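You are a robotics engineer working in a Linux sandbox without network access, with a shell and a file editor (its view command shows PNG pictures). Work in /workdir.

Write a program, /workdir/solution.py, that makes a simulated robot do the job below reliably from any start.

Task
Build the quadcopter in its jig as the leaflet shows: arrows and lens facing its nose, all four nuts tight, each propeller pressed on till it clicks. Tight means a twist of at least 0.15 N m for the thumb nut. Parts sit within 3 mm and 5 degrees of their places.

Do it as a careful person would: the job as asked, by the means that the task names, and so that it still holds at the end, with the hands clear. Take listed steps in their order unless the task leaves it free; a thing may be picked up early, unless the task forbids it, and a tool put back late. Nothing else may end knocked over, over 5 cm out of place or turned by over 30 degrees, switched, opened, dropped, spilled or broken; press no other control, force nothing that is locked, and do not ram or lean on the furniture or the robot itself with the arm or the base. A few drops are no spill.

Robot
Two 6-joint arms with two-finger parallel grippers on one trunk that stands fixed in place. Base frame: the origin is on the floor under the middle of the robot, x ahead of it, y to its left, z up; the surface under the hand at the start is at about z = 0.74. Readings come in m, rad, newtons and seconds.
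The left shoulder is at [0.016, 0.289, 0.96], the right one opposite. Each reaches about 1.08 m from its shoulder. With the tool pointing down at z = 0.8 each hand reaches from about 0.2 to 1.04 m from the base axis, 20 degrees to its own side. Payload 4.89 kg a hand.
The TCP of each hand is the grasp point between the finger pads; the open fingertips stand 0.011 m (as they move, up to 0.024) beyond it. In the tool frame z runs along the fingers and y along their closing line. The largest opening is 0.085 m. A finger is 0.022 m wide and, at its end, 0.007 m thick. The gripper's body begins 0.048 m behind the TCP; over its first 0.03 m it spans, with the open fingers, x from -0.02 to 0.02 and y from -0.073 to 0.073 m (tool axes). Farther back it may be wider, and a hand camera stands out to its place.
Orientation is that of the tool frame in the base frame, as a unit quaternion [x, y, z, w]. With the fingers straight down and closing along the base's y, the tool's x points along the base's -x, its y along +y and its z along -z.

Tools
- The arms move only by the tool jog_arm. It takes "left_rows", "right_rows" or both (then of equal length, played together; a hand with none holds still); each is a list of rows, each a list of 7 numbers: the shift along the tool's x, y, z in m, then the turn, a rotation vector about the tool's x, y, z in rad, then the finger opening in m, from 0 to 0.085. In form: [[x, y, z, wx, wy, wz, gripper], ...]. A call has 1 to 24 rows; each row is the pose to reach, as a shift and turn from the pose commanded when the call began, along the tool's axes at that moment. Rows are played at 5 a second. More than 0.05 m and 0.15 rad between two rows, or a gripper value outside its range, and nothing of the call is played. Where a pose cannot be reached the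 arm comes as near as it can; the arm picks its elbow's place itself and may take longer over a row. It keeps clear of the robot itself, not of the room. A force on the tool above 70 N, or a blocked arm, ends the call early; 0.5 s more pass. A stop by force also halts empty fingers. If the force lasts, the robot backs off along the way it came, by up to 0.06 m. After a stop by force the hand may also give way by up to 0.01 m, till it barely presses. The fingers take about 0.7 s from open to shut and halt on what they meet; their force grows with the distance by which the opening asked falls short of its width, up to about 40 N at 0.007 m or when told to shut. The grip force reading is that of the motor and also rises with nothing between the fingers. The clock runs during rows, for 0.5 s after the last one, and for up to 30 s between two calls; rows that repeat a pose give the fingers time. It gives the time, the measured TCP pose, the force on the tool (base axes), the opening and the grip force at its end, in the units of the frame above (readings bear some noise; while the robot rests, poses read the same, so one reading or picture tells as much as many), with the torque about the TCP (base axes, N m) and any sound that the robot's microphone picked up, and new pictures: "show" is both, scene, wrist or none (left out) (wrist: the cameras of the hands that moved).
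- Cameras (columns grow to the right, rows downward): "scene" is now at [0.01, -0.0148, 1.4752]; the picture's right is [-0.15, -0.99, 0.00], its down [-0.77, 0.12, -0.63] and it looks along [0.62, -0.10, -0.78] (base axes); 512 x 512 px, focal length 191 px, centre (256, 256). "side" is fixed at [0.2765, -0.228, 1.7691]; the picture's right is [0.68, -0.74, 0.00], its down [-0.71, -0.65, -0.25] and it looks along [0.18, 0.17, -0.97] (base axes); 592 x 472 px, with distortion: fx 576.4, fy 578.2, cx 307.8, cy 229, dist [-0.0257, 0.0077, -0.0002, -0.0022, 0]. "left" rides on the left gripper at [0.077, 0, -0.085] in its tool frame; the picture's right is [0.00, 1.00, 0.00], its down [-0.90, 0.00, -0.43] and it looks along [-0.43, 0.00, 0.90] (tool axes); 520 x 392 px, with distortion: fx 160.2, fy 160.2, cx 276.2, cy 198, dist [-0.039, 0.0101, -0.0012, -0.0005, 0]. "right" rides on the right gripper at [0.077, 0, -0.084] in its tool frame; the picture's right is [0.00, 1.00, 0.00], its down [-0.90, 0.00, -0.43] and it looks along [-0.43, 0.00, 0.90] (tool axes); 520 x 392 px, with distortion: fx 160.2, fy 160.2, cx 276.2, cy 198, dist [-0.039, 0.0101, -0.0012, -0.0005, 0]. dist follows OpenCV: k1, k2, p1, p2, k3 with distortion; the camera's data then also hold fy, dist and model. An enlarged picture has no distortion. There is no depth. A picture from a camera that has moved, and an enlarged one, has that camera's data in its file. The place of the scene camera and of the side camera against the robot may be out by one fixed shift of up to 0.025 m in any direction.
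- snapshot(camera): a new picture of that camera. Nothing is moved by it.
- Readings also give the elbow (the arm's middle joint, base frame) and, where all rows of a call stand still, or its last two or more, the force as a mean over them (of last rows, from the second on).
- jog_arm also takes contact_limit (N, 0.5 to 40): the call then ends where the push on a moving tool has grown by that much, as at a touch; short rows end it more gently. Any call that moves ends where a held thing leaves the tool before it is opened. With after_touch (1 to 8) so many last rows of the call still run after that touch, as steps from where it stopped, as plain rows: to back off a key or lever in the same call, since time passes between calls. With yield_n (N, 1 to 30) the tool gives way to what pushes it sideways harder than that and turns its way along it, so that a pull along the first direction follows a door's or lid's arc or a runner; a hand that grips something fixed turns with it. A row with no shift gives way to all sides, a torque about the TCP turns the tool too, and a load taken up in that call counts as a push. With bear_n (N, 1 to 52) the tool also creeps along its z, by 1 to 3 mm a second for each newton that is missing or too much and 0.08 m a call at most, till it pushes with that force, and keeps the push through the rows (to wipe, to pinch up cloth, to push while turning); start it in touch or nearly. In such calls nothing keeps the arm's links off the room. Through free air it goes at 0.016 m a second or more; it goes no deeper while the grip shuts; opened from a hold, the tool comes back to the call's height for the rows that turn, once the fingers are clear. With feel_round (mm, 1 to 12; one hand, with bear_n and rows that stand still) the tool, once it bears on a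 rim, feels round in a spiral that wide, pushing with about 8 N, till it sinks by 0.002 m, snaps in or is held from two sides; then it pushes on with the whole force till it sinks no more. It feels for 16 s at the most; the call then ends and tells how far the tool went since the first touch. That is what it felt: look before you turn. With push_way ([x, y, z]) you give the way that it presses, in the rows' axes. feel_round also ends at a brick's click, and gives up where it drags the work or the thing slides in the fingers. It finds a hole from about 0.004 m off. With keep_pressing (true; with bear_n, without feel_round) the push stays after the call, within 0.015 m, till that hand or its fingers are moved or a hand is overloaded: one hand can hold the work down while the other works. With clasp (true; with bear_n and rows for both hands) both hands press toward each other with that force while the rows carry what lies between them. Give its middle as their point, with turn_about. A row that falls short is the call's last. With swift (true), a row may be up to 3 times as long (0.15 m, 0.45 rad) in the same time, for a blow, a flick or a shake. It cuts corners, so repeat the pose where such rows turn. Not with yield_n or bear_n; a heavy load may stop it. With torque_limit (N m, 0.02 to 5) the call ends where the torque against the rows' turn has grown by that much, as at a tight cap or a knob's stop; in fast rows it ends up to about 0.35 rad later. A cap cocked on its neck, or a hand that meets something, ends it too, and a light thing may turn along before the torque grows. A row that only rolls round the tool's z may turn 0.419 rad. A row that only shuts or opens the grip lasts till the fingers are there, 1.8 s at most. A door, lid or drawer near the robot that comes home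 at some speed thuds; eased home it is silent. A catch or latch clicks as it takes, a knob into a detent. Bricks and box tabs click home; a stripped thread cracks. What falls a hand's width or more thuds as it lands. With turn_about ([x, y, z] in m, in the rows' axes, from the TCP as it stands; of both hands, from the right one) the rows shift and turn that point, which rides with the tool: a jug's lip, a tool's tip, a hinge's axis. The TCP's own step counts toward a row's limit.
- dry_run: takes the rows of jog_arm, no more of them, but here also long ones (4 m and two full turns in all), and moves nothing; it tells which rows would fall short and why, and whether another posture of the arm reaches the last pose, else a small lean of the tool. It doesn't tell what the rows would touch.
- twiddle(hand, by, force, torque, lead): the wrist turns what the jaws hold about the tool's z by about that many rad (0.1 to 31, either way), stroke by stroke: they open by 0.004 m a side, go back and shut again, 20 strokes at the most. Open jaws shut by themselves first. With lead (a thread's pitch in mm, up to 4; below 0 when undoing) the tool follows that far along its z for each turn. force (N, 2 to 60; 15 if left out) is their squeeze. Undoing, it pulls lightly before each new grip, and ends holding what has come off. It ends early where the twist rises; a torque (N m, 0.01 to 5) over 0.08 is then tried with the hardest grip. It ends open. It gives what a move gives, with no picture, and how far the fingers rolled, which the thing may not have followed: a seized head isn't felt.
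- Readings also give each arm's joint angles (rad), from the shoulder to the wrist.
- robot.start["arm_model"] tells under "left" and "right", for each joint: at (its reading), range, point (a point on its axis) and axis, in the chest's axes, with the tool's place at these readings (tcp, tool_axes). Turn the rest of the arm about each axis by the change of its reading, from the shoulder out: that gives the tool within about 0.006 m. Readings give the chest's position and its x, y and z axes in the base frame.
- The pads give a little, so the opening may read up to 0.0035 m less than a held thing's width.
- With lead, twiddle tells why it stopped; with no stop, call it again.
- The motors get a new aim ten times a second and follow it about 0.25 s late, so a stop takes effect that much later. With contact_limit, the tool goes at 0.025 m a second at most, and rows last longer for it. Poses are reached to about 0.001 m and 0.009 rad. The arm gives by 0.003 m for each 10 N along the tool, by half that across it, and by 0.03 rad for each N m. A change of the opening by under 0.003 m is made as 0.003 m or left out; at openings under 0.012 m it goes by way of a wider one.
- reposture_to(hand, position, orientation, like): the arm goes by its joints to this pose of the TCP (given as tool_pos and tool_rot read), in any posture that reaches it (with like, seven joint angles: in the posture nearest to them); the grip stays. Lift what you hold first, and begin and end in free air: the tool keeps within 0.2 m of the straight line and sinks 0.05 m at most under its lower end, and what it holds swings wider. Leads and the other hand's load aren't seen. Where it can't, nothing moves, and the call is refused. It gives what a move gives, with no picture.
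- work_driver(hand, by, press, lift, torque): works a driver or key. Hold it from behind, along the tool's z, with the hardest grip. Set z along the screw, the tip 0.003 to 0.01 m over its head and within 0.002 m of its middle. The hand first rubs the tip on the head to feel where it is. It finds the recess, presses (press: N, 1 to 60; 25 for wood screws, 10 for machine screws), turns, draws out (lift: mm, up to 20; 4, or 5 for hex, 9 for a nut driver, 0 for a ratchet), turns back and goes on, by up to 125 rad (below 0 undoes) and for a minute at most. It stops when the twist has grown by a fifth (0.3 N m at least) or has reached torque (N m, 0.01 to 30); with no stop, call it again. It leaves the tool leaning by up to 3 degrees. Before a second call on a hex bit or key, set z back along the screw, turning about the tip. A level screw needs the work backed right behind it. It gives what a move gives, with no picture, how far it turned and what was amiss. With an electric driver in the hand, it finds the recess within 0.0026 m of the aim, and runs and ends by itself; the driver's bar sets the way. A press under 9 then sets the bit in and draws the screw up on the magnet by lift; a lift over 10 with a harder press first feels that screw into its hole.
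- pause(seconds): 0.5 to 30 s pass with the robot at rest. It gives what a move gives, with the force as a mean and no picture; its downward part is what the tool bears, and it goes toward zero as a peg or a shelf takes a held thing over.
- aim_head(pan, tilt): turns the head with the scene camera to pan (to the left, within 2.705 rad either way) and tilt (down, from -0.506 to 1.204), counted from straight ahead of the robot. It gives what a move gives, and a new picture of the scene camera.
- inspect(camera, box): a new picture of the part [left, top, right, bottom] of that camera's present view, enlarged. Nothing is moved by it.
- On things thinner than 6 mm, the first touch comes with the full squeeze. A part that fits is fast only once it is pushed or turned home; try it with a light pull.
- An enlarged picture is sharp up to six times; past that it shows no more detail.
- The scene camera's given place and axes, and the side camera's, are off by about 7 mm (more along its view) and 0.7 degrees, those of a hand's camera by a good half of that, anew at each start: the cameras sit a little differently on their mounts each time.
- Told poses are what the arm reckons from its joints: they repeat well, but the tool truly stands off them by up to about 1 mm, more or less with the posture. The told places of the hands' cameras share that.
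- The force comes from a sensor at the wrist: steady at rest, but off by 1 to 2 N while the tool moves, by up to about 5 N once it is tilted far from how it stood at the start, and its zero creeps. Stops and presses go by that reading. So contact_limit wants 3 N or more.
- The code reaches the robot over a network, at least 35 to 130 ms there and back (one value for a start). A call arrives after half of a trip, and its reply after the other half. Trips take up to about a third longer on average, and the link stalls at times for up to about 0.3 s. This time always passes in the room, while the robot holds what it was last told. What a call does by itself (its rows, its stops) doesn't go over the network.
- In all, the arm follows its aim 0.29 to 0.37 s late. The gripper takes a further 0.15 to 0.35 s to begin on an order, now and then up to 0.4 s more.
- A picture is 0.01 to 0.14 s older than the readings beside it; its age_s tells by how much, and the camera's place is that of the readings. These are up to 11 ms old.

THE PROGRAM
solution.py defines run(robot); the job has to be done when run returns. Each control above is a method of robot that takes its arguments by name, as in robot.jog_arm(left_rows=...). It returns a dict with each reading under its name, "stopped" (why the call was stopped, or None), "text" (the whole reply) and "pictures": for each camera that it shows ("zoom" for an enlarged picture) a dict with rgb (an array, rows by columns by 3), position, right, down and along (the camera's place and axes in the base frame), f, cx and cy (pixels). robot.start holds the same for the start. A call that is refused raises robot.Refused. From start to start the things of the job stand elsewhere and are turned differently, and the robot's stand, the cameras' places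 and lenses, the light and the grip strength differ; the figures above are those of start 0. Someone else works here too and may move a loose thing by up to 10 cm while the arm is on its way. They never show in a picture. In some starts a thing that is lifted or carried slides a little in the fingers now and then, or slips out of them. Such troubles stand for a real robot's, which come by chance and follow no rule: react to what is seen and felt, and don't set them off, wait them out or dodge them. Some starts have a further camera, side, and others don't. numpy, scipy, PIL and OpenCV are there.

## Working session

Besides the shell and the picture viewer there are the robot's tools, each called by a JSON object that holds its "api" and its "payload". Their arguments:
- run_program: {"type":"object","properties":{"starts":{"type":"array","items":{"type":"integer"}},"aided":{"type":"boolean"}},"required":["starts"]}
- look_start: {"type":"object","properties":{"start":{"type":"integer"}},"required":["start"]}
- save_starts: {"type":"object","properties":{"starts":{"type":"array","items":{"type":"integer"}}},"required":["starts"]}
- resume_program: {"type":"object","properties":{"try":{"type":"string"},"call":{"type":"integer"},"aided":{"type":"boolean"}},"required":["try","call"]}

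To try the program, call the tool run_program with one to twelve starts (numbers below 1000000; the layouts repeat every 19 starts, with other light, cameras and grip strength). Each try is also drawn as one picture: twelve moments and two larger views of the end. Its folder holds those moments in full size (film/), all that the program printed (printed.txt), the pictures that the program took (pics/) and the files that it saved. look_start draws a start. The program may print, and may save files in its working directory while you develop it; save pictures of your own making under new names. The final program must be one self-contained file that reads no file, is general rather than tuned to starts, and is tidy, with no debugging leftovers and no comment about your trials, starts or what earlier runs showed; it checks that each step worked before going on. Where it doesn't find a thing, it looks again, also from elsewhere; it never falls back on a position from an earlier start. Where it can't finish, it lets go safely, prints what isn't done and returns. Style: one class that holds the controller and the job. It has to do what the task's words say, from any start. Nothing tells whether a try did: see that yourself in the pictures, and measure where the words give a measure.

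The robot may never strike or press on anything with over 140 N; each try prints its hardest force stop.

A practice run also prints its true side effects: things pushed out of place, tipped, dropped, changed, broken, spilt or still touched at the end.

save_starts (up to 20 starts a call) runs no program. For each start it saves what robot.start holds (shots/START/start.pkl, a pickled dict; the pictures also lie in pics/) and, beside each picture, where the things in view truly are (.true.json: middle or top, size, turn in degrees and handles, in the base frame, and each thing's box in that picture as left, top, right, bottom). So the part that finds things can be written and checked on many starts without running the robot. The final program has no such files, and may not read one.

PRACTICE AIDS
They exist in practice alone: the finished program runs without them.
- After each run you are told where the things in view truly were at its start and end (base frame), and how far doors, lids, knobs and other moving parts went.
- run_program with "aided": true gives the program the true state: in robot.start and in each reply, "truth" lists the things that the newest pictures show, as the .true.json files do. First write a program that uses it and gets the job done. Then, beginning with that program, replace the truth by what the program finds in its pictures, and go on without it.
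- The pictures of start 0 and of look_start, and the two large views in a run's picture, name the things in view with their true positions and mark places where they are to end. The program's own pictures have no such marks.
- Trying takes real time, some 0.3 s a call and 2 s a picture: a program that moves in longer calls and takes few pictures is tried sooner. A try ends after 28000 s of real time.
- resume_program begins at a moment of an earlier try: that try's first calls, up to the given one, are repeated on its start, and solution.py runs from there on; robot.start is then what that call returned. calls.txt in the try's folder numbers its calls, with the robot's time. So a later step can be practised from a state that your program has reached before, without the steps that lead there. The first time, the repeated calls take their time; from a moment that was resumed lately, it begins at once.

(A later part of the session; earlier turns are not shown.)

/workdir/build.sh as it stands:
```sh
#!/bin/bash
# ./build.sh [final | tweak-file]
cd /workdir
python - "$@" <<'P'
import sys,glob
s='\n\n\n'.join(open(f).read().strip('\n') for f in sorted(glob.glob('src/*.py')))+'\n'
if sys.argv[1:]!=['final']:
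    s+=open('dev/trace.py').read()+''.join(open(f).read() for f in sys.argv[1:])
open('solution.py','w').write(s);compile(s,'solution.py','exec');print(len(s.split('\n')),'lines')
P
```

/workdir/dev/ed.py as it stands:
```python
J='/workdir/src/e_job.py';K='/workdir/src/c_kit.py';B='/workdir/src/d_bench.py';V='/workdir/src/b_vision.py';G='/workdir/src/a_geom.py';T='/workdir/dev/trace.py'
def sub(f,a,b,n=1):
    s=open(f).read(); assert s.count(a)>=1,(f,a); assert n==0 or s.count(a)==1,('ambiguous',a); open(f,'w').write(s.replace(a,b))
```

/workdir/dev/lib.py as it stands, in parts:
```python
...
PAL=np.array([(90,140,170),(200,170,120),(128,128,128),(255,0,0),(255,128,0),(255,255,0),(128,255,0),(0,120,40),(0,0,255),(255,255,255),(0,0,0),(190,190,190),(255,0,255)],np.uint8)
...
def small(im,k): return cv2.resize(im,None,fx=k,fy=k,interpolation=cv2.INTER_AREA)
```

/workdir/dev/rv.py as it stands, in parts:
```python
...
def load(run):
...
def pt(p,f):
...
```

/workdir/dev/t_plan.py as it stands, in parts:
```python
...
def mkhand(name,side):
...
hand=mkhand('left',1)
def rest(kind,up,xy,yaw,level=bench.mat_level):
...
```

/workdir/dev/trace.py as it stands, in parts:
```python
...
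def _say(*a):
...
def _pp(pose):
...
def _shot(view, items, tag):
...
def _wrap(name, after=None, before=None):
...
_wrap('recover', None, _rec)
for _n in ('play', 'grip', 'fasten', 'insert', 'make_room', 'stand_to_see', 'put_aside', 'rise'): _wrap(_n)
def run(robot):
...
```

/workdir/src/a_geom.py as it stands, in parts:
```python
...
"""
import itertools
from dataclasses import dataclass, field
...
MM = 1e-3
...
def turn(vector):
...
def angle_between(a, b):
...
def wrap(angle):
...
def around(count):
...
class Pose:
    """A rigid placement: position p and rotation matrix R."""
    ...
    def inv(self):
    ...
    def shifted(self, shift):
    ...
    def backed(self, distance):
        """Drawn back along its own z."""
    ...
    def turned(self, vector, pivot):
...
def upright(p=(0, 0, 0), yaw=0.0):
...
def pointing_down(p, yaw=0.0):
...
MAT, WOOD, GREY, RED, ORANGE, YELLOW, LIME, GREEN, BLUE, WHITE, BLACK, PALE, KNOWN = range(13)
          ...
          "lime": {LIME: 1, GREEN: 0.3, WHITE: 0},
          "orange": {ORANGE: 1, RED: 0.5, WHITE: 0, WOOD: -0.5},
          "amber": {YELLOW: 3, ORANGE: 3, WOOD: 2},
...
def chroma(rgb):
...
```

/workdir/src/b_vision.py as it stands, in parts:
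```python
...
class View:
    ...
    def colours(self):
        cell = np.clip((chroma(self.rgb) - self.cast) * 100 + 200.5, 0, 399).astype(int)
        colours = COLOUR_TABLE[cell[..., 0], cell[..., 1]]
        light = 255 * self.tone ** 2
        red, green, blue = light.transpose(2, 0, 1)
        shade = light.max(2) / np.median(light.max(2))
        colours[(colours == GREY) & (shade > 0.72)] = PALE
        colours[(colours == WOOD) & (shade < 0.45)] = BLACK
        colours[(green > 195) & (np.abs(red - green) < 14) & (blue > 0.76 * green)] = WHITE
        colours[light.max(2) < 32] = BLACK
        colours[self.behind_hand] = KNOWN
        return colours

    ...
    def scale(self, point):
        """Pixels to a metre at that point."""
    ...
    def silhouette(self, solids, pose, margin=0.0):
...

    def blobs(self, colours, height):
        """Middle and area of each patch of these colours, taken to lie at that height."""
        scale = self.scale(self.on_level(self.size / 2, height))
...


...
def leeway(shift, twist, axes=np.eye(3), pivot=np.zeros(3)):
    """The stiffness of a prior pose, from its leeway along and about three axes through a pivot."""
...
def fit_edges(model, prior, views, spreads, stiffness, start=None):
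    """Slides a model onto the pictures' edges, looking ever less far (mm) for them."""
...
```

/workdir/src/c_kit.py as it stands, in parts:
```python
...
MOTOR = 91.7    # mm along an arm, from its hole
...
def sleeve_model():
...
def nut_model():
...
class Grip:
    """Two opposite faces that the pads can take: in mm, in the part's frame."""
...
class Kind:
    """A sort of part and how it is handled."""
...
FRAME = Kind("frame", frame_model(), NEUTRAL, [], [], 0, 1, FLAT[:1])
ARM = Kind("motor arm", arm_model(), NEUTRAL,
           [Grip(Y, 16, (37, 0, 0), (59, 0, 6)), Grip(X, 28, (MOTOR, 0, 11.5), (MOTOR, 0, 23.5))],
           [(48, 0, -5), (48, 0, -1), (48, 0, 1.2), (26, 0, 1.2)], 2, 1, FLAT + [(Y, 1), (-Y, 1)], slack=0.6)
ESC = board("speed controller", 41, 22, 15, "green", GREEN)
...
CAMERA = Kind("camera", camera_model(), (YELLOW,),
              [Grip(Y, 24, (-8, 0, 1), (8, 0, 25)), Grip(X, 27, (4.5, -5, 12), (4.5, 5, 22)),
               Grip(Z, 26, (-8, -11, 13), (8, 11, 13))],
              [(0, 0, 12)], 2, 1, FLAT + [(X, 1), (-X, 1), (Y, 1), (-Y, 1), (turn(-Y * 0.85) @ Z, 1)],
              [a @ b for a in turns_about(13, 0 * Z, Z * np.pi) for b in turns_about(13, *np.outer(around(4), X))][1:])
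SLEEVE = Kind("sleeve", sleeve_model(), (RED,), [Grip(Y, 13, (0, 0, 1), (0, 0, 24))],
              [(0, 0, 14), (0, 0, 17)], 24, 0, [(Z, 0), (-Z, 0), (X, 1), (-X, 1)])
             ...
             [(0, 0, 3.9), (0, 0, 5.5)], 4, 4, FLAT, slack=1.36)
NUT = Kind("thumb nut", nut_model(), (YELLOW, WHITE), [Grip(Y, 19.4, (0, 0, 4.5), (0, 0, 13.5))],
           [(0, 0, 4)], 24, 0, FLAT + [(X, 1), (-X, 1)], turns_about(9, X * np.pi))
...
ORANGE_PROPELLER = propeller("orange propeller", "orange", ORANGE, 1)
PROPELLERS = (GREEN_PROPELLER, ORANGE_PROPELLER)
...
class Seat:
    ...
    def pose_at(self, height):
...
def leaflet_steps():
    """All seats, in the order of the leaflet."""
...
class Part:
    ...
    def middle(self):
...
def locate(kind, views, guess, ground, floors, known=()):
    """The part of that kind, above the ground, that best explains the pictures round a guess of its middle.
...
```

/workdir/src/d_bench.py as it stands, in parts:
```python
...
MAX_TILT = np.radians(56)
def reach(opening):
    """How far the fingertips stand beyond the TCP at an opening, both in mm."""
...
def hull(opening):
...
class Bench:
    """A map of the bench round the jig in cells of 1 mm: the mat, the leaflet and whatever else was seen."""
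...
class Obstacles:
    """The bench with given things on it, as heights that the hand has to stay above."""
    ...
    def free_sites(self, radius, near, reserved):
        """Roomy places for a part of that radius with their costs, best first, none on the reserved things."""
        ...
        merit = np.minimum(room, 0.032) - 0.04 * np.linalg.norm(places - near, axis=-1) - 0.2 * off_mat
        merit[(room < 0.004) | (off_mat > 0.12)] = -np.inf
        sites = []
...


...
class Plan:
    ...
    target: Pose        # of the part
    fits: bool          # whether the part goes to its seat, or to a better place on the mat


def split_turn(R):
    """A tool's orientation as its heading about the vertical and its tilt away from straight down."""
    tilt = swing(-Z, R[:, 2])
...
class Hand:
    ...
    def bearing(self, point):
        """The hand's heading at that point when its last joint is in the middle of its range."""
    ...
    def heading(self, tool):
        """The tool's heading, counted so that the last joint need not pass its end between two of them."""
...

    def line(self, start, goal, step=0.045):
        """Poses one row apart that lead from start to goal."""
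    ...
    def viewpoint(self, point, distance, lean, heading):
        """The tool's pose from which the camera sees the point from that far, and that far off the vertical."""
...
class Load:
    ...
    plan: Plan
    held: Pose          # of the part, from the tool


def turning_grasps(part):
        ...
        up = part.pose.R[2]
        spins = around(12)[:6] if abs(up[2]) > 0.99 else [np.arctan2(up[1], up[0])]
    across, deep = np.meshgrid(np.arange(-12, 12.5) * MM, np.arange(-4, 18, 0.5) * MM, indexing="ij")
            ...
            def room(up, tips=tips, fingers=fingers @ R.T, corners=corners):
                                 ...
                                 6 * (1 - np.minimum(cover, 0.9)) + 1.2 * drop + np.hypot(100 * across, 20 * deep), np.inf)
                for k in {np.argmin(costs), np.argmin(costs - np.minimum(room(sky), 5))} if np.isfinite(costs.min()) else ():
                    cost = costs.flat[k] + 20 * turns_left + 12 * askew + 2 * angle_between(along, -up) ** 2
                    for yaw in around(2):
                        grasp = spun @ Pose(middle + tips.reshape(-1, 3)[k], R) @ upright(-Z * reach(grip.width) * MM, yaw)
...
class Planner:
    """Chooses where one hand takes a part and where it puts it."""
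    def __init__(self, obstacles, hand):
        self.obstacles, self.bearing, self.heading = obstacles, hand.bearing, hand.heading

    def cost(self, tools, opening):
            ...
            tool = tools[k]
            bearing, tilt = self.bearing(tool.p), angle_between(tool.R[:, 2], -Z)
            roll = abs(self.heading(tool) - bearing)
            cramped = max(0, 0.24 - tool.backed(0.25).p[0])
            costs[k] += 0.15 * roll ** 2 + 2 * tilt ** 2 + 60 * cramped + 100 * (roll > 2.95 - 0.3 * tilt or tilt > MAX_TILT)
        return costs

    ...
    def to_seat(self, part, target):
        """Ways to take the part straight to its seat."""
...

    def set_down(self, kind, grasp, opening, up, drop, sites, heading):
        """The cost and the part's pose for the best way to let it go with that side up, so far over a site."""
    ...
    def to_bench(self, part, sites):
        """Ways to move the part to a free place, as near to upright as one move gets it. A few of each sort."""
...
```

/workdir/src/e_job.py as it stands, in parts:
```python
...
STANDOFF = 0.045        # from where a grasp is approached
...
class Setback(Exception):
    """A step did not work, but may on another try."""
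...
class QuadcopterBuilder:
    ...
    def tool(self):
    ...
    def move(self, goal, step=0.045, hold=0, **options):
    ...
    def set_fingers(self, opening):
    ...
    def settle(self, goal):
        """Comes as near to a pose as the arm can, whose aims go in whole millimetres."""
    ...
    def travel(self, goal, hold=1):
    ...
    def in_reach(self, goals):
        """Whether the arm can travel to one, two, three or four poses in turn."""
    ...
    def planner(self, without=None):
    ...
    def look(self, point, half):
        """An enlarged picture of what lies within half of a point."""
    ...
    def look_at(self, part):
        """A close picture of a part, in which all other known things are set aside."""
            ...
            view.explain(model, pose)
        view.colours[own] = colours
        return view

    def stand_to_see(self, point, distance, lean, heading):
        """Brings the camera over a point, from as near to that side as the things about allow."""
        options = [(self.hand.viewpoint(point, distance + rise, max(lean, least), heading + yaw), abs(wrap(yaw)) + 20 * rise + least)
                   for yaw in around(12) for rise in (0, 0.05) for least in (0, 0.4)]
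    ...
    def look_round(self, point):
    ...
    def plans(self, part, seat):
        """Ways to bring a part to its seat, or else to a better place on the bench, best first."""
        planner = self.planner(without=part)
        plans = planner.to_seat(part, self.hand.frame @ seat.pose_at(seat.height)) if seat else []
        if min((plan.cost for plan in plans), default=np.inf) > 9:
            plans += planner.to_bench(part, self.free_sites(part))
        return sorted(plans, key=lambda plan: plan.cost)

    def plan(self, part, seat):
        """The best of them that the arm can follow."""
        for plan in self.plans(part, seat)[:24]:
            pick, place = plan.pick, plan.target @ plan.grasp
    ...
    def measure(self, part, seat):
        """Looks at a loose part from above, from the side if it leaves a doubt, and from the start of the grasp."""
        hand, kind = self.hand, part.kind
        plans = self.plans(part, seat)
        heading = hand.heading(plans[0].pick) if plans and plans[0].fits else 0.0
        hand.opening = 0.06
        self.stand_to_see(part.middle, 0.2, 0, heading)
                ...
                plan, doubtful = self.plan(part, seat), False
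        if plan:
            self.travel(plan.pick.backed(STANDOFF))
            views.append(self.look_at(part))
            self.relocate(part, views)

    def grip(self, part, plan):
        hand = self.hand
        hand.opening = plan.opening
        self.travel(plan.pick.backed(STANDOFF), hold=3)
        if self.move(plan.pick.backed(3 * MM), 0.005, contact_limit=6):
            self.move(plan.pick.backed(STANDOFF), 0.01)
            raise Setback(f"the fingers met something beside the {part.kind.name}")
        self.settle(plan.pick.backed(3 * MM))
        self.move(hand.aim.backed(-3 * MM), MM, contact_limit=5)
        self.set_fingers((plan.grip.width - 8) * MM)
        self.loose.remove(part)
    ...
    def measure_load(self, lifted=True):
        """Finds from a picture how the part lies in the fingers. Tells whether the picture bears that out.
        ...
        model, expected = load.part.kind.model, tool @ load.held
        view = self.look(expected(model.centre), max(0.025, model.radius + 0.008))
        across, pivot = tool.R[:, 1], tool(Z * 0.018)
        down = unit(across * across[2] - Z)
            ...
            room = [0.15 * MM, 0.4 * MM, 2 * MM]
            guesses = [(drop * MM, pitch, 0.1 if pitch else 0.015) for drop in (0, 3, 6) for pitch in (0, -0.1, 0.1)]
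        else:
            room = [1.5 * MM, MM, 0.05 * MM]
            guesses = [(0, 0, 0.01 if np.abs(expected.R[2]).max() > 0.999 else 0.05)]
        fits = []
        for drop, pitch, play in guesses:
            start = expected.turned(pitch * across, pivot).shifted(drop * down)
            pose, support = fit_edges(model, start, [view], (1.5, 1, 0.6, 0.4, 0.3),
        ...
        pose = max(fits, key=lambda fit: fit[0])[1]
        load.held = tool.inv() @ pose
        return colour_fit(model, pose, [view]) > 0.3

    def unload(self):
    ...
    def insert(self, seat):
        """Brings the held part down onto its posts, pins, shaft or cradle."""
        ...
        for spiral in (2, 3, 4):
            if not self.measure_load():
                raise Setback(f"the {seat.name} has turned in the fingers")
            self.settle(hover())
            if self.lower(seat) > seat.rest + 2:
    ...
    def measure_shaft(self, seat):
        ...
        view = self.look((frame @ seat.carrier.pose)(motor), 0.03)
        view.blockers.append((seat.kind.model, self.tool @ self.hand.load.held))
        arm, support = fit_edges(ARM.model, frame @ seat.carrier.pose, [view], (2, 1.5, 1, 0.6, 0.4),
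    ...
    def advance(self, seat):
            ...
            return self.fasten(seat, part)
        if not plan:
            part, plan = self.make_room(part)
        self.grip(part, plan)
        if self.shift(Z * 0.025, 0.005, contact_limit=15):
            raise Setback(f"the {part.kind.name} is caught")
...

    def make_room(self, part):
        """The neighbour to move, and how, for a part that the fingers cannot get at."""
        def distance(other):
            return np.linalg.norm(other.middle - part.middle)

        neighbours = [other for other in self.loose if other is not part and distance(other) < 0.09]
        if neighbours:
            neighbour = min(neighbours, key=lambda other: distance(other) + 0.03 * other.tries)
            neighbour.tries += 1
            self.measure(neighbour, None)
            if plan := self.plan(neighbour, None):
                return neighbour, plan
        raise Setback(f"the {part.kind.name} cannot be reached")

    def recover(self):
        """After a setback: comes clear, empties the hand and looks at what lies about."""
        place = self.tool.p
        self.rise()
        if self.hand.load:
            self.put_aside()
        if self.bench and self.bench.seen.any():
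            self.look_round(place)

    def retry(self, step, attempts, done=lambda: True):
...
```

```bash
cd /workdir
python - <<'P'
import sys;sys.path.insert(0,'dev')
from ed import *
sub(B,'''    def line(self, start, goal, step=0.045):''','''    def cramp(self, tool):
        """By how much the wrist comes too near to the shoulder or the trunk for the arm to fold."""
        wrist = tool.backed(0.243).p
        least = np.interp(wrist[2], [1.01, 1.12], [0.29, 0.23])
        return max(0, least - np.linalg.norm(wrist[:2] - self.shoulder[:2])) + 0.15 * max(0, 0.24 - wrist[0])

    def line(self, start, goal, step=0.045):''')
sub(B,'''self.obstacles, self.bearing, self.heading = obstacles, hand.bearing, hand.heading''','''self.obstacles, self.hand, self.heading = obstacles, hand, hand.heading''')
sub(B,'''            bearing, tilt = self.bearing(tool.p), angle_between(tool.R[:, 2], -Z)
            roll = abs(self.heading(tool) - bearing)
            cramped = max(0, 0.24 - tool.backed(0.25).p[0])
            costs[k] += 0.15 * roll ** 2 + 2 * tilt ** 2 + 60 * cramped + 100 * (roll > 2.95 - 0.3 * tilt or tilt > MAX_TILT)
''','''            roll, tilt = abs(self.heading(tool) - self.hand.bearing(tool.p)), angle_between(tool.R[:, 2], -Z)
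            costs[k] += 0.15 * roll ** 2 + 2 * tilt ** 2 + 400 * self.hand.cramp(tool)
            costs[k] += 100 * (roll > 2.95 - 0.3 * tilt or tilt > MAX_TILT)
''')
sub(B,'''                for k in {np.argmin(costs), np.argmin(costs - np.minimum(room(sky), 5))} if np.isfinite(costs.min()) else ():
                    cost = costs.flat[k] + 20 * turns_left + 12 * askew + 2 * angle_between(along, -up) ** 2
''','''                shallow = [np.where(room(sky) > least, costs, np.inf) for least in (0, 4, 15.5)]
                for k in {np.argmin(some) for some in shallow if np.isfinite(some.min())}:
                    cost = costs.flat[k] + 20 * turns_left + 12 * askew + 2 * angle_between(along, -up) ** 2
''')
sub(B,'''        spins = around(12)[:6] if abs(up[2]) > 0.99 else [np.arctan2(up[1], up[0])]''',
'''        spins = around(12)[:6] if abs(up[2]) > 0.99 else np.arctan2(up[1], up[0]) + np.array([0, -0.25, 0.25])''')
P
cat > dev/t_mc.py <<'P'
from t_plan import *
import t_plan
def reachable(h,tool):
    W=tool.backed(.243).p
    return np.linalg.norm(W[:2]-h.shoulder[:2])>np.interp(W[2],[1.01,1.12],[.272,.215]) and tool.p[0]>.2 and W[0]>.13
def trial(kind,up,rng,jx,where):
    frame=upright([jx,rng.uniform(-.12,.08),.7675]);bench=Bench(frame);bench.seen[:]=True
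    t_plan.frame=frame
    yaw=rng.uniform(0,2*np.pi);gap=rng.uniform(.3,12) if where=='edge' else rng.uniform(12,30)
    y=rng.uniform(-330,330);sx=rng.choice([-1,1]) if where=='edge' else -1
    pose=rest(kind,up,[0,y],yaw,bench.table_level)
    c=pose(kind.model.points);c=c[c[:,2]<bench.mat_level+.0005]
    pose=pose.shifted(X*(sx*(153+gap)*MM-(sx*np.min(sx*(c[:,0]-frame.p[0])))))
    part=Part(kind,pose);h=mkhand(*(('left',1) if part.middle[1]>0 else ('right',-1)));h.frame=frame
    O=Obstacles(bench,[(FRAME.model,frame)]);P=Planner(O,h)
    seat=[s for s in leaflet_steps() if s.kind is kind][0]
    t=time.time()
    pl=P.to_seat(part,frame@seat.pose_at(seat.height))
    ok=lambda p:reachable(h,p.pick) and reachable(h,p.target@p.grasp) and O.cost([e.backed(d) for e in(p.pick,p.target@p.grasp) for d in(.022,.045)],hull(p.opening)).max()<100
    good=[p for p in pl if ok(p)]
    if not good: good=[p for p in P.to_bench(part,O.free_sites(kind.model.radius,part.middle,[])) if ok(p)]
    return part,gap,(min(good,key=lambda p:p.cost) if good else None),time.time()-t,h
if __name__=='__main__':
  N=int(sys.argv[1]);t48=np.array([np.sin(.846),0,np.cos(.846)])
  cases=[(NUT,Z),(NUT,-Z),(NUT,X),(NUT,t48),(SLEEVE,Z),(SLEEVE,X),(CAMERA,Z),(CAMERA,-Z),(CAMERA,X),(CAMERA,Y),(CAMERA,turn(-Y*.85)@Z),(ESC,Z)]
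  for kind,up in [cases[int(a)] for a in sys.argv[2:]] or cases:
    for where,jx in(('edge',.52),('body',.41)):
        rng=np.random.default_rng(1);R=[trial(kind,up,rng,jx,where) for _ in range(N)]
        print(kind.name,up,where,'ok %d/%d'%(sum(r[2] is not None for r in R),N),'direct',sum(bool(r[2] and r[2].fits) for r in R),'t %.1f'%np.max([r[3] for r in R]),
              'fails(gap,x,y)',[(round(r[1]),round(float(r[0].middle[0]),2),round(float(r[0].middle[1]),2)) for r in R if not r[2]][:6],flush=True)
P
(cd dev; python t_mc.py 14 0 1 2 3 4 5 > /tmp/mc1.txt 2>&1 & python t_mc.py 14 6 7 8 9 10 11 > /tmp/mc2.txt 2>&1; wait); cat /tmp/mc1.txt /tmp/mc2.txt
```

```text
thumb nut [0. 0. 1.] edge ok 14/14 direct 9 t 0.7 fails(gap,x,y) []
thumb nut [0. 0. 1.] body ok 14/14 direct 6 t 1.5 fails(gap,x,y) []
thumb nut [-0. -0. -1.] edge ok 13/14 direct 0 t 1.3 fails(gap,x,y) [(0, 0.68, 0.07)]
thumb nut [-0. -0. -1.] body ok 14/14 direct 0 t 1.5 fails(gap,x,y) []
thumb nut [1. 0. 0.] edge ok 8/14 direct 0 t 1.2 fails(gap,x,y) [(5, 0.35, -0.0), (7, 0.35, -0.23), (9, 0.35, -0.22), (7, 0.35, 0.28), (3, 0.69, 0.22), (0, 0.68, 0.07)]
thumb nut [1. 0. 0.] body ok 14/14 direct 0 t 1.2 fails(gap,x,y) []
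thumb nut [0.75 0.   0.66] edge ok 8/14 direct 0 t 1.1 fails(gap,x,y) [(5, 0.35, -0.0), (7, 0.35, -0.23), (9, 0.35, -0.22), (7, 0.35, 0.28), (3, 0.69, 0.22), (0, 0.68, 0.07)]
thumb nut [0.75 0.   0.66] body ok 14/14 direct 0 t 1.3 fails(gap,x,y) []
sleeve [0. 0. 1.] edge ok 14/14 direct 14 t 0.5 fails(gap,x,y) []
sleeve [0. 0. 1.] body ok 14/14 direct 7 t 2.1 fails(gap,x,y) []
sleeve [1. 0. 0.] edge ok 8/14 direct 0 t 1.0 fails(gap,x,y) [(5, 0.35, -0.0), (7, 0.35, -0.23), (9, 0.35, -0.22), (7, 0.35, 0.28), (3, 0.68, 0.22), (0, 0.68, 0.07)]
sleeve [1. 0. 0.] body ok 14/14 direct 0 t 1.0 fails(gap,x,y) []
camera [0. 0. 1.] edge ok 14/14 direct 7 t 0.9 fails(gap,x,y) []
camera [0. 0. 1.] body ok 14/14 direct 6 t 1.0 fails(gap,x,y) []
camera [-0. -0. -1.] edge ok 14/14 direct 0 t 1.1 fails(gap,x,y) []
camera [-0. -0. -1.] body ok 14/14 direct 0 t 1.4 fails(gap,x,y) []
camera [1. 0. 0.] edge ok 14/14 direct 0 t 1.2 fails(gap,x,y) []
camera [1. 0. 0.] body ok 14/14 direct 0 t 1.4 fails(gap,x,y) []
camera [0. 1. 0.] edge ok 14/14 direct 0 t 1.3 fails(gap,x,y) []
camera [0. 1. 0.] body ok 14/14 direct 0 t 1.3 fails(gap,x,y) []
camera [-0.75  0.    0.66] edge ok 14/14 direct 2 t 1.0 fails(gap,x,y) []
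camera [-0.75  0.    0.66] body ok 14/14 direct 6 t 1.1 fails(gap,x,y) []
speed controller [0. 0. 1.] edge ok 14/14 direct 14 t 0.0 fails(gap,x,y) []
speed controller [0. 0. 1.] body ok 14/14 direct 6 t 0.9 fails(gap,x,y) []
```

```bash
cd /workdir && python - <<'P'
import sys;sys.path.insert(0,'dev')
from ed import *
sub(K,'''SLEEVE = Kind("sleeve", sleeve_model(), (RED,), [Grip(Y, 13, (0, 0, 1), (0, 0, 24))],''',
'''SLEEVE = Kind("sleeve", sleeve_model(), (RED,), [Grip(Y, 13, (0, 0, 1), (0, 0, 24)), Grip(Z, 25, (-4, -4, 12.5), (4, 4, 12.5))],''')
sub(K,'''NUT = Kind("thumb nut", nut_model(), (YELLOW, WHITE), [Grip(Y, 19.4, (0, 0, 4.5), (0, 0, 13.5))],''',
'''NUT = Kind("thumb nut", nut_model(), (YELLOW, WHITE), [Grip(Y, 19.4, (0, 0, 4.5), (0, 0, 13.5)), Grip(Z, 14, (-4, -4, 7), (4, 4, 7))],''')
sub(J,'''        plans = planner.to_seat(part, self.hand.frame @ seat.pose_at(seat.height)) if seat else []
        if min((plan.cost for plan in plans), default=np.inf) > 9:
            plans += planner.to_bench(part, self.free_sites(part))
        return sorted(plans, key=lambda plan: plan.cost)
''','''        direct = sorted(planner.to_seat(part, self.hand.frame @ seat.pose_at(seat.height)))[:16] if seat else []
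        yield from (plan for plan in direct if plan.cost < 9)
        yield from sorted([plan for plan in direct if plan.cost >= 9] + planner.to_bench(part, self.free_sites(part)))
''')
sub(J,'for plan in self.plans(part, seat)[:24]:','for plan in self.plans(part, seat):')
sub(J,'''        plans = self.plans(part, seat)
        heading = hand.heading(plans[0].pick) if plans and plans[0].fits else 0.0
''','''        plan = next(self.plans(part, seat), None)
        heading = hand.heading(plan.pick) if plan and plan.fits else 0.0
''')
sub(B,'''    fits: bool          # whether the part goes to its seat, or to a better place on the mat
''','''    fits: bool          # whether the part goes to its seat, or to a better place on the mat

    def __lt__(self, other):
        return self.cost < other.cost
''')
sub(B,'''merit[(room < 0.004) | (off_mat > 0.12)] = -np.inf''','''merit[(room < 0.004) | (off_mat > 0.12) | (np.linalg.norm(places - near, axis=-1) < 0.03)] = -np.inf''')
sub(J,'''        view.colours[own] = colours
        return view
''','''        view.colours[own] = colours
        for other in self.loose:
            if view.scale(other.middle) > view.scale(part.middle) and np.linalg.norm(other.middle - part.middle) < 0.08:
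                view.block(other.kind.model, other.pose)
        return view
''')
sub(V,'''    def blobs(self, colours, height):''','''    def block(self, model, pose):
        """Takes a thing that stands in front out of the picture."""
        self.blockers.append((model, pose))
        self.colours[self.silhouette(model.solids, pose, MM)] = KNOWN

    def blobs(self, colours, height):''')
sub(J,'''        view.blockers.append((seat.kind.model, self.tool @ self.hand.load.held))''','''        view.block(seat.kind.model, self.tool @ self.hand.load.held)''')
sub(J,'''        view = self.look(expected(model.centre), max(0.025, model.radius + 0.008))
        across,''','''        view = self.look_at(Part(load.part.kind, expected))
        across,''')
sub(J,'''            guesses = [(drop * MM, pitch, 0.1 if pitch else 0.015) for drop in (0, 3, 6) for pitch in (0, -0.1, 0.1)]
''','''            twists = [(0, 0), (-0.1, 0), (0.1, 0)] + [(0, -0.08), (0, 0.08)] * (load.part.kind in PROPELLERS)
            guesses = [(drop * MM, pitch, spin, 0.1 if pitch else 0.015) for drop in (0, 3, 6) for pitch, spin in twists]
''')
sub(J,'guesses = [(0, 0, 0.01 if','guesses = [(0, 0, 0, 0.01 if')
sub(J,'''        for drop, pitch, play in guesses:
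            start = expected.turned(pitch * across, pivot)''','''        for drop, pitch, spin, play in guesses:
            start = expected.turned(pitch * across + spin * down, pivot)''')
P
sed -n 228,244p src/b_vision.py; python dev/inh.py 012 | cut -c1-170 | head -50; cat dev/armtrack.py
```

```text
            met += weight.sum()
        step = np.linalg.solve(A, b)
    return step, met / max(1, sum(search.count for search, _ in terms))


def leeway(shift, twist, axes=np.eye(3), pivot=np.zeros(3)):
    """The stiffness of a prior pose, from its leeway along and about three axes through a pivot."""
    moves = np.block([[axes.T, axes.T @ np.cross(pivot, np.eye(3))], [np.zeros((3, 3)), axes.T]])
    return moves.T @ np.diag(1 / np.r_[np.ones(3) * shift, np.ones(3) * twist] ** 2) @ moves


def fit_edges(model, prior, views, spreads, stiffness, start=None):
    """Slides a model onto the pictures' edges, looking ever less far (mm) for them."""
    pose, support = start or prior, 0.0
    for spread in spreads:
        searches = [EdgeSearch(view, model, pose, spread * MM) for view in views]
        step, support = solve_edges([(s, s.jacobian(pose.p)) for s in searches if s.count],
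45 218 rear left arm gripped [ 0.5 -0.3  0.1] [0.  0.1 0.1] 0.54 0.49 0.8 (rest 0.0)
45 288 flight controller inhand [ 1.1  0.3 -0.3] [ 0.   3.6 -0.2] 0.86 0.66 8.7 (rest 8.7)
45 677 ont left propeller gripped [-0.1 -0.6 -0. ] [ 0.  -0.1 -2.6] 0.93 0.37 30.7 (rest 30.6)
50 298 camera inhand [-0.2 -0.7  6.7] [ 0.  -0.1 -0.8] 0.25 0.48
58 362 front left sleeve gripped [ 0.4  0.3 -0. ] [-0.   0.5  0. ] 0.25 0.59
58 451 rear right sleeve gripped [-1.6  0.4  0. ] [ 0.  -0.2 -0.1] 0.95 0.51 4.0 (rest 6.0)
58 731 nt right propeller inhand [-0.   0.5 -1.2] [-0.  -0.1 -0.8] 0.16 0.20
58 771 nt right propeller inhand [ 0.1  0.2 -0.6] [-0.   0.1 -4.1] 0.91 0.40 27.8 (rest 30.6)
61 578 rear left nut gripped [-0.1 -0.   1.5] [-0.1  5.1  0. ] 0.90 0.76
from rv import *
import re
run=sys.argv[1];V=load(run);meta=pickle.load(open(f'/workdir/runs/{run}/views.pkl','rb'));log=open(f'/workdir/runs/{run}/log.txt').read()
marks=[(int(a),b) for a,b in re.findall(r'c(\d+) +== (.*)',log)];done=[int(a) for a in re.findall(r'c(\d+) +examine OK motor arm',log)]
rows=[[] for _ in range(4)];arms=leaflet_steps()[:4]
for m in meta:
    if not m['frame'] or m['n']<done[0]: continue
    v=V[m['n']]
    for k,s in enumerate(arms):
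        if m['n']<done[k]: continue
        p=v.frame@s.pose_at(0)
        if not v.shows(p([.07,0,.006]),.008) or not v.shows(p([.05,0,.006]),.008): continue
        q,sup=fit_edges(ARM.model,p,[v],(2,1.5,1,.6,.4),leeway([.4*MM,.4*MM,.05*MM],[.0005,.0005,.03]))
        if sup>.3: rows[k].append('%d%s:%.1f'%(m['n'],m['hand'][0],np.degrees(wrap(q.yaw-p.yaw))))
print(' '.join('%d:%s'%(a,''.join(w[0] for w in b.split()[:-1])+b.split()[-1][:3]) for a,b in marks if a>=done[3]))
for s,r in zip(arms,rows): print(s.name,' '.join(r))
```

```bash
cd /workdir && (cd dev; python t_mc.py 14 1 2 > /tmp/mc1.txt 2>&1 & python t_mc.py 14 3 5 > /tmp/mc2.txt 2>&1; wait); cat /tmp/mc1.txt /tmp/mc2.txt; grep -n "no longer" -B3 runs/012_start60/log.txt | cut -c1-160 | head -30
```

```text
thumb nut [-0. -0. -1.] edge ok 13/14 direct 0 t 1.3 fails(gap,x,y) [(0, 0.68, 0.07)]
thumb nut [-0. -0. -1.] body ok 14/14 direct 0 t 1.3 fails(gap,x,y) []
thumb nut [1. 0. 0.] edge ok 12/14 direct 0 t 1.2 fails(gap,x,y) [(5, 0.35, -0.0), (0, 0.68, 0.07)]
thumb nut [1. 0. 0.] body ok 14/14 direct 0 t 1.5 fails(gap,x,y) []
thumb nut [0.75 0.   0.66] edge ok 8/14 direct 0 t 1.1 fails(gap,x,y) [(5, 0.35, -0.0), (7, 0.35, -0.23), (9, 0.35, -0.22), (7, 0.35, 0.28), (3, 0.69, 0.22), (0, 0.68, 0.07)]
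thumb nut [0.75 0.   0.66] body ok 14/14 direct 0 t 1.2 fails(gap,x,y) []
sleeve [1. 0. 0.] edge ok 11/14 direct 0 t 1.1 fails(gap,x,y) [(5, 0.35, -0.0), (3, 0.68, 0.22), (0, 0.68, 0.07)]
sleeve [1. 0. 0.] body ok 14/14 direct 0 t 1.2 fails(gap,x,y) []
332-1583.0 c646    examine OK green propeller [89.5 94.4 25.6] tilt 0.1 yaw 43.9 c0.97 s0.46 l0.35 d [0.4 0.6 0. ]
333-1583.0 c646  == front right propeller
334-1583.0 c646    chose right orange propeller [0.8 -254.7 -3.2] tilt 0.1 yaw -90.3 c0.85 s0.49 l0.60
335:1588.4 c649  !! SETBACK in relocate : the orange propeller is no longer where it was
--
337-1592.8 c653    identify [   2.9 -294.7   -5.5] orange propeller [1.7 -256.7 -3.0] tilt 0.1 yaw -90.4 c0.61 s0.38 l0.52
338-1592.8 c653  == front right propeller
339-1592.8 c653    chose right orange propeller [1.7 -256.7 -3.0] tilt 0.1 yaw -90.4 c0.61 s0.38 l0.52
340:1597.4 c656  !! SETBACK in relocate : the orange propeller is no longer where it was
--
342-1601.9 c660    identify [   3.1 -295.    -5.5] orange propeller [2.2 -256.4 -3.8] tilt 0.1 yaw -90.3 c0.70 s0.38 l0.51
343-1601.9 c660  == front right propeller
344-1601.9 c660    chose right orange propeller [2.2 -256.4 -3.8] tilt 0.1 yaw -90.3 c0.70 s0.38 l0.51
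345:1606.4 c663  !! SETBACK in relocate : the orange propeller is no longer where it was
--
347-1611.0 c667    identify [   3.2 -294.9   -5.5] orange propeller [1.9 -257.1 -2.7] tilt 0.1 yaw 89.6 c0.71 s0.38 l0.51
348-1611.0 c667  == front right propeller
349-1611.0 c667    chose right orange propeller [1.9 -257.1 -2.7] tilt 0.1 yaw 89.6 c0.71 s0.38 l0.51
350:1615.5 c670  !! SETBACK in relocate : the orange propeller is no longer where it was
--
352-1620.0 c674    identify [   3.  -295.4   -5.5] orange propeller [2.1 -256.3 -3.6] tilt 0.1 yaw 89.6 c0.76 s0.39 l0.53
353-1620.0 c674  == front right propeller
354-1620.0 c674    chose right orange propeller [2.1 -256.3 -3.6] tilt 0.1 yaw 89.6 c0.76 s0.39 l0.53
355:1624.6 c677  !! SETBACK in relocate : the orange propeller is no longer where it was
```

```bash
cd /workdir && python - <<'P'
import sys;sys.path.insert(0,'dev')
from ed import *
sub(V,'''        cell = np.clip((chroma(self.rgb) - self.cast) * 100 + 200.5, 0, 399).astype(int)
''','''        tint = chroma(self.rgb) - self.cast
        cell = np.clip(tint * 100 + 200.5, 0, 399).astype(int)
''')
sub(V,'''        colours[(green > 195)''','''        colours[(colours == WOOD) & (red > 240) & (tint[..., 0] > 0.23)] = ORANGE
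        colours[(green > 195)''')
sub(G,'''"orange": {ORANGE: 1, RED: 0.5, WHITE: 0, WOOD: -0.5},''','''"orange": {ORANGE: 1, RED: 0.5, WHITE: 0, WOOD: -0.2},''')
P
cat > /tmp/t.py <<'P'
import sys;sys.path.insert(0,'/workdir/dev')
from rv import *
V=load('012_start60');ims=[]
for n in (649,653,656):
    v=V[n];f=v.frame;g=f(np.array([1.7,-256.7,2])*MM)
    p=locate(ORANGE_PROPELLER,[v],g,.754,[.754,.7625]);print(n,pt(p,f))
    ims+=[v.rgb,PAL[v.colours]]
import re
meta=pickle.load(open('/workdir/runs/012_start60/views.pkl','rb'))
for n in [m['n'] for m in meta if m['frame']][:60:25]:
    v=V[n];ims+=[v.rgb,PAL[v.colours]]
cv2.imwrite('/workdir/view/m.png',np.vstack([np.hstack([small(i,.6) for i in ims[k:k+4]]) for k in range(0,12,4)])[...,::-1])
P
python /tmp/t.py
```

```text
649 orange propeller [   2.15 -256.12   -4.49] tilt 0.1 yaw -90.3 c0.69 s0.35 l0.34
653 orange propeller [   1.9  -256.3    -4.39] tilt 0.1 yaw 89.7 c0.83 s0.37 l0.52
656 orange propeller [   1.96 -256.24   -4.93] tilt 0.1 yaw 89.7 c0.79 s0.36 l0.38
```

View /workdir/view/m.png

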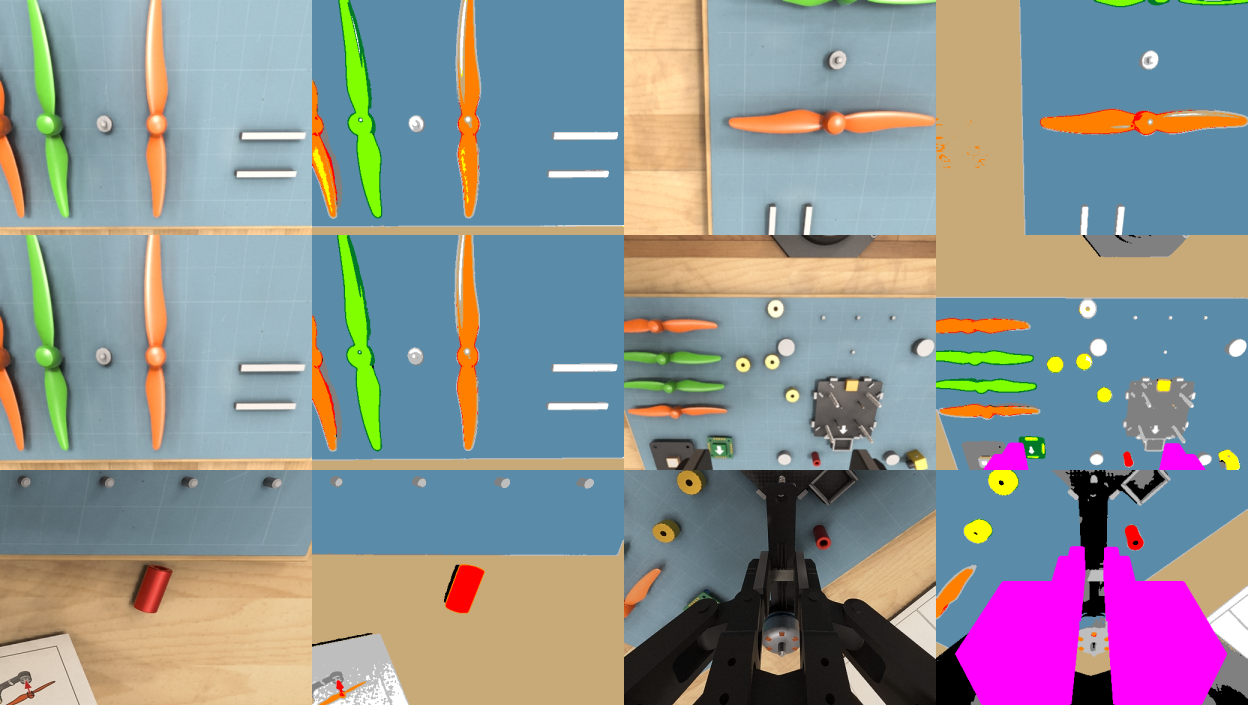

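```bash
cd /workdir && python - <<'P'
import sys;sys.path.insert(0,'dev')
from ed import *
sub(V,'(red > 240) & (tint[..., 0] > 0.23)','(red > 243) & (tint[..., 0] > 0.245)')
sub(G,'"orange": {ORANGE: 1, RED: 0.5, WHITE: 0, WOOD: -0.2},','"orange": {ORANGE: 1, RED: 0.5, WHITE: 0, YELLOW: 0, WOOD: -0.2},')
sub(B,'''    held: Pose          # of the part, from the tool
''','''    held: Pose          # of the part, from the tool
    slide: float = 0.0  # how far it has moved in the fingers
''')
sub(J,'''        load.held = tool.inv() @ pose
''','''        load.held = tool.inv() @ pose
        load.slide += lifted * abs((pose(model.centre) - expected(model.centre)) @ down)
''')
sub(J,'''            if not self.measure_load():
                raise Setback(f"the {seat.name} has turned in the fingers")
''','''            if not self.measure_load() or load.slide > (1.5 * MM if seat.entry - seat.rest < 10 else 8 * MM):
                raise Setback(f"the {seat.name} has shifted in the fingers")
''')
sub(J,'''        if not plan:
            part, plan = self.make_room(part)
        self.grip(part, plan)
''','''        if plan:
            self.carry(part, plan, seat)
        else:
            self.make_room(part)

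    def carry(self, part, plan, seat=None):
        self.grip(part, plan)
''')
s=open(J).read()
a=s.index('    def make_room(self, part):');b=s.index('    def recover(self):')
s=s[:a]+'''    def make_room(self, part):
        """For a part that the fingers cannot get at: moves a neighbour, or turns the part by a pinch."""
        def distance(other):
            return np.linalg.norm(other.middle - part.middle)

        neighbours = [other for other in self.loose if other is not part and distance(other) < 0.04 + other.kind.model.radius]
        if neighbours and part.tries % 2:
            neighbour = min(neighbours, key=lambda other: distance(other) + 0.03 * other.tries)
            neighbour.tries += 1
            self.measure(neighbour, None)
            if plan := self.plan(neighbour, None):
                return self.carry(neighbour, plan)
        for tool, opening in self.planner(without=part).pinches(part):
            if self.in_reach([tool.backed(STANDOFF), tool]):
                self.approach(tool, opening)
                self.set_fingers(0.008)
                self.set_fingers(opening)
                return self.move(tool.backed(STANDOFF), 0.012)
        raise Setback(f"the {part.kind.name} cannot be reached")

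'''+s[b:]
open(J,'w').write(s)
sub(J,'''    def grip(self, part, plan):
        hand = self.hand
        hand.opening = plan.opening
        self.travel(plan.pick.backed(STANDOFF), hold=3)
        if self.move(plan.pick.backed(3 * MM), 0.005, contact_limit=6):
            self.move(plan.pick.backed(STANDOFF), 0.01)
            raise Setback(f"the fingers met something beside the {part.kind.name}")
        self.settle(plan.pick.backed(3 * MM))
        self.move(hand.aim.backed(-3 * MM), MM, contact_limit=5)
        self.set_fingers''','''    def approach(self, pick, opening):
        """Brings the open fingers down round a part."""
        self.hand.opening = opening
        self.travel(pick.backed(STANDOFF), hold=3)
        if self.move(pick.backed(3 * MM), 0.005, contact_limit=6):
            self.move(pick.backed(STANDOFF), 0.01)
            raise Setback("the fingers met something beside the part")
        self.settle(pick.backed(3 * MM))
        self.move(self.hand.aim.backed(-3 * MM), MM, contact_limit=5)

    def grip(self, part, plan):
        hand = self.hand
        self.approach(plan.pick, plan.opening)
        self.set_fingers''')
sub(B,'''    def set_down(self, kind,''','''    def pinches(self, part):
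        """Tool poses and openings that straddle a small part anyhow: shutting the fingers turns it square to them."""
        if part.kind.model.radius > 0.025:
            return []
        corners, opening = part.pose(part.kind.model.corners), 2 * part.kind.model.radius + 0.003
        tools, penalties = [], []
        for yaw, pitch, offset, rise in itertools.product(around(24), (0, -0.4, 0.4), np.arange(-12, 13, 3) * MM, (2, 6)):
            tips = np.r_[part.middle[:2], corners[:, 2].min() + (rise + 11 * abs(pitch)) * MM]
            tools.append(pointing_down(tips, yaw) @ Pose(X * offset, turn(Y * pitch)) @ Pose(-Z * reach(20) * MM))
            penalties.append(600 * abs(offset) + 0.5 * rise + 4 * abs(pitch))
        costs = self.cost(tools, opening)
        return [(tools[k], opening) for k in np.argsort(costs + penalties)[:12] if costs[k] < 100]

    def set_down(self, kind,''')
sub(J,'''        if self.bench and self.bench.seen.any():
            self.look_round(place)''','''        if self.bench and self.bench.seen.any():
            with contextlib.suppress(Setback):
                self.look_round(place)''')
sub(G,'import itertools','import contextlib\nimport itertools')
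P
head -16 src/a_geom.py
cat > /tmp/t.py <<'P'
import sys;sys.path.insert(0,'/workdir/dev')
from t_mc import *
t48=np.array([np.sin(.846),0,np.cos(.846)])
for kind,up in[(NUT,t48),(SLEEVE,X),(NUT,X),(NUT,-Z)]:
    rng=np.random.default_rng(1)
    for _ in range(14):
        part,gap,pl,t,h=trial(kind,up,rng,.52,'edge')
        if not pl:
            bench=Bench(h.frame);bench.seen[:]=True
            P=Planner(Obstacles(bench,[(FRAME.model,h.frame)]),h);pp=P.pinches(part)
            print(kind.name,'r %.1f gap %.0f'%(kind.model.radius*1e3,gap),len(pp),pp and (pp[0][0].inv()(part.middle)*1e3,pp[0][0].R[:,1],pp[0][0].R[:,2]))
print(CAMERA.model.radius)
P
python /tmp/t.py
```

```text
"""Builds the trainer quadcopter in its jig, in the order of the leaflet.

Parts are found by colour and measured by fitting small solid models to the hand
cameras' pictures. Grasps are chosen against a height map of the bench. Lengths
are metres, except in the drawings of the parts, which are in millimetres.
"""
import contextlib
import itertools
from dataclasses import dataclass, field
from functools import cache, cached_property

import cv2
import numpy as np
from scipy.spatial.transform import Rotation

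MM = 1e-3
thumb nut r 11.9 gap 5 12 (array([ 0.  ,  0.  , 16.25]), array([0., 1., 0.]), array([ 0.,  0., -1.]))
thumb nut r 11.9 gap 7 12 (array([ 0.  ,  0.  , 16.25]), array([0., 1., 0.]), array([ 0.,  0., -1.]))
thumb nut r 11.9 gap 9 12 (array([ 0.  ,  0.  , 16.25]), array([0., 1., 0.]), array([ 0.,  0., -1.]))
thumb nut r 11.9 gap 7 12 (array([ 0.  ,  0.  , 16.25]), array([0., 1., 0.]), array([ 0.,  0., -1.]))
thumb nut r 11.9 gap 3 12 (array([ 3.  ,  0.  , 16.25]), array([0., 1., 0.]), array([ 0.,  0., -1.]))
thumb nut r 11.9 gap 0 12 (array([ 6.  ,  0.  , 16.25]), array([0., 1., 0.]), array([ 0.,  0., -1.]))
sleeve r 13.9 gap 5 12 (array([ 0.  ,  0.  , 19.17]), array([0., 1., 0.]), array([ 0.,  0., -1.]))
sleeve r 13.9 gap 3 12 (array([ 3.  ,  0.  , 19.17]), array([0., 1., 0.]), array([ 0.,  0., -1.]))
sleeve r 13.9 gap 0 12 (array([ 6.  ,  0.  , 19.17]), array([0., 1., 0.]), array([ 0.,  0., -1.]))
thumb nut r 11.9 gap 5 12 (array([ 0.  ,  0.  , 16.06]), array([0., 1., 0.]), array([ 0.,  0., -1.]))
thumb nut r 11.9 gap 0 12 (array([ 6.  ,  0.  , 16.06]), array([0., 1., 0.]), array([ 0.,  0., -1.]))
thumb nut r 11.9 gap 0 12 (array([ 6. ,  0. , 18.7]), array([0., 1., 0.]), array([ 0.,  0., -1.]))
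0.021648323953919715
```

```bash
cd /workdir && cat > dev/tw_track.py <<'P'
def TWEAK(B):
    def track(s, r, seat, part):
        if seat.name.split()[-1] in ('arm', 'sleeve') and not seat.name.startswith('rear left'): return
        f = s.hand.frame
        s.hand.opening = 0.085
        s.travel(s.hand.viewpoint(f(Z * 0.01), 0.25, 0.08, 0), hold=2)
        v = s.look(f(Z * 0.01), 0.112); out = []
        fr, sup = fit_edges(FRAME.model, f, [v], (1.5, 1, .6, .4), leeway([MM, MM, .02 * MM], [.0005, .0005, .02]))
        items = []
        for a in s.seats[:4]:
            if not a.pose: continue
            p = f @ a.pose_at(0)
            q, sp = fit_edges(ARM.model, p, [v], (3, 2, 1.5, 1, .6, .4), leeway([.7 * MM, .7 * MM, .05 * MM], [.0005, .0005, .04]))
            out.append('%.1f (hole %.1f motor %.1f s%.2f)' % (np.degrees(wrap(q.yaw - p.yaw)), p.inv()(q.p)[1] * 1e3, p.inv()(q(X * MOTOR * MM))[1] * 1e3, sp)); items.append((ARM.model, q))
        _say('  TRACK', s.hand.name[0], seat.name[:22].ljust(22), 'frame', _pp(fr)[:-9].split('tilt')[0], '%.1f s%.2f' % (np.degrees(wrap(fr.yaw - f.yaw)), sup), ' '.join(out)); _shot(v, items, 'track')
    _wrap('fasten', track)
P
sed -i "s/for _n in ('play', 'grip',/for _n in ('play', 'approach', 'carry', 'grip',/" dev/trace.py
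sed -n '/    def advance/,/    def make_room/p' src/e_job.py; ./build.sh dev/tw_track.py
```

```text
    def advance(self, seat):
        """Moves one part: into the seat if it can, else to where it helps most."""
        part = self.choose(seat)
        self.use(self.hand_for(part))
        part.tries += 1
        wanted = seat if part.kind is seat.kind else None
        self.measure(part, wanted)
        if wanted and self.accept(seat, part, 1.0):
            return
        plan = self.plan(part, wanted)
        if wanted and seat.carries(self.hand.frame.inv() @ part.pose) and plan and plan.fits:
            if seat.kind is NUT:
                self.grip(part, plan)
            return self.fasten(seat, part)
        if plan:
            self.carry(part, plan, seat)
        else:
            self.make_room(part)

    def carry(self, part, plan, seat=None):
        self.grip(part, plan)
        if self.shift(Z * 0.025, 0.005, contact_limit=15):
            raise Setback(f"the {part.kind.name} is caught")
        if plan.fits:
            seat.fast = False
            self.insert(seat)
            self.fasten(seat, part)
        else:
            self.set_down(plan.target)
            part.tries = 0

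    def make_room(self, part):
2047 lines
```

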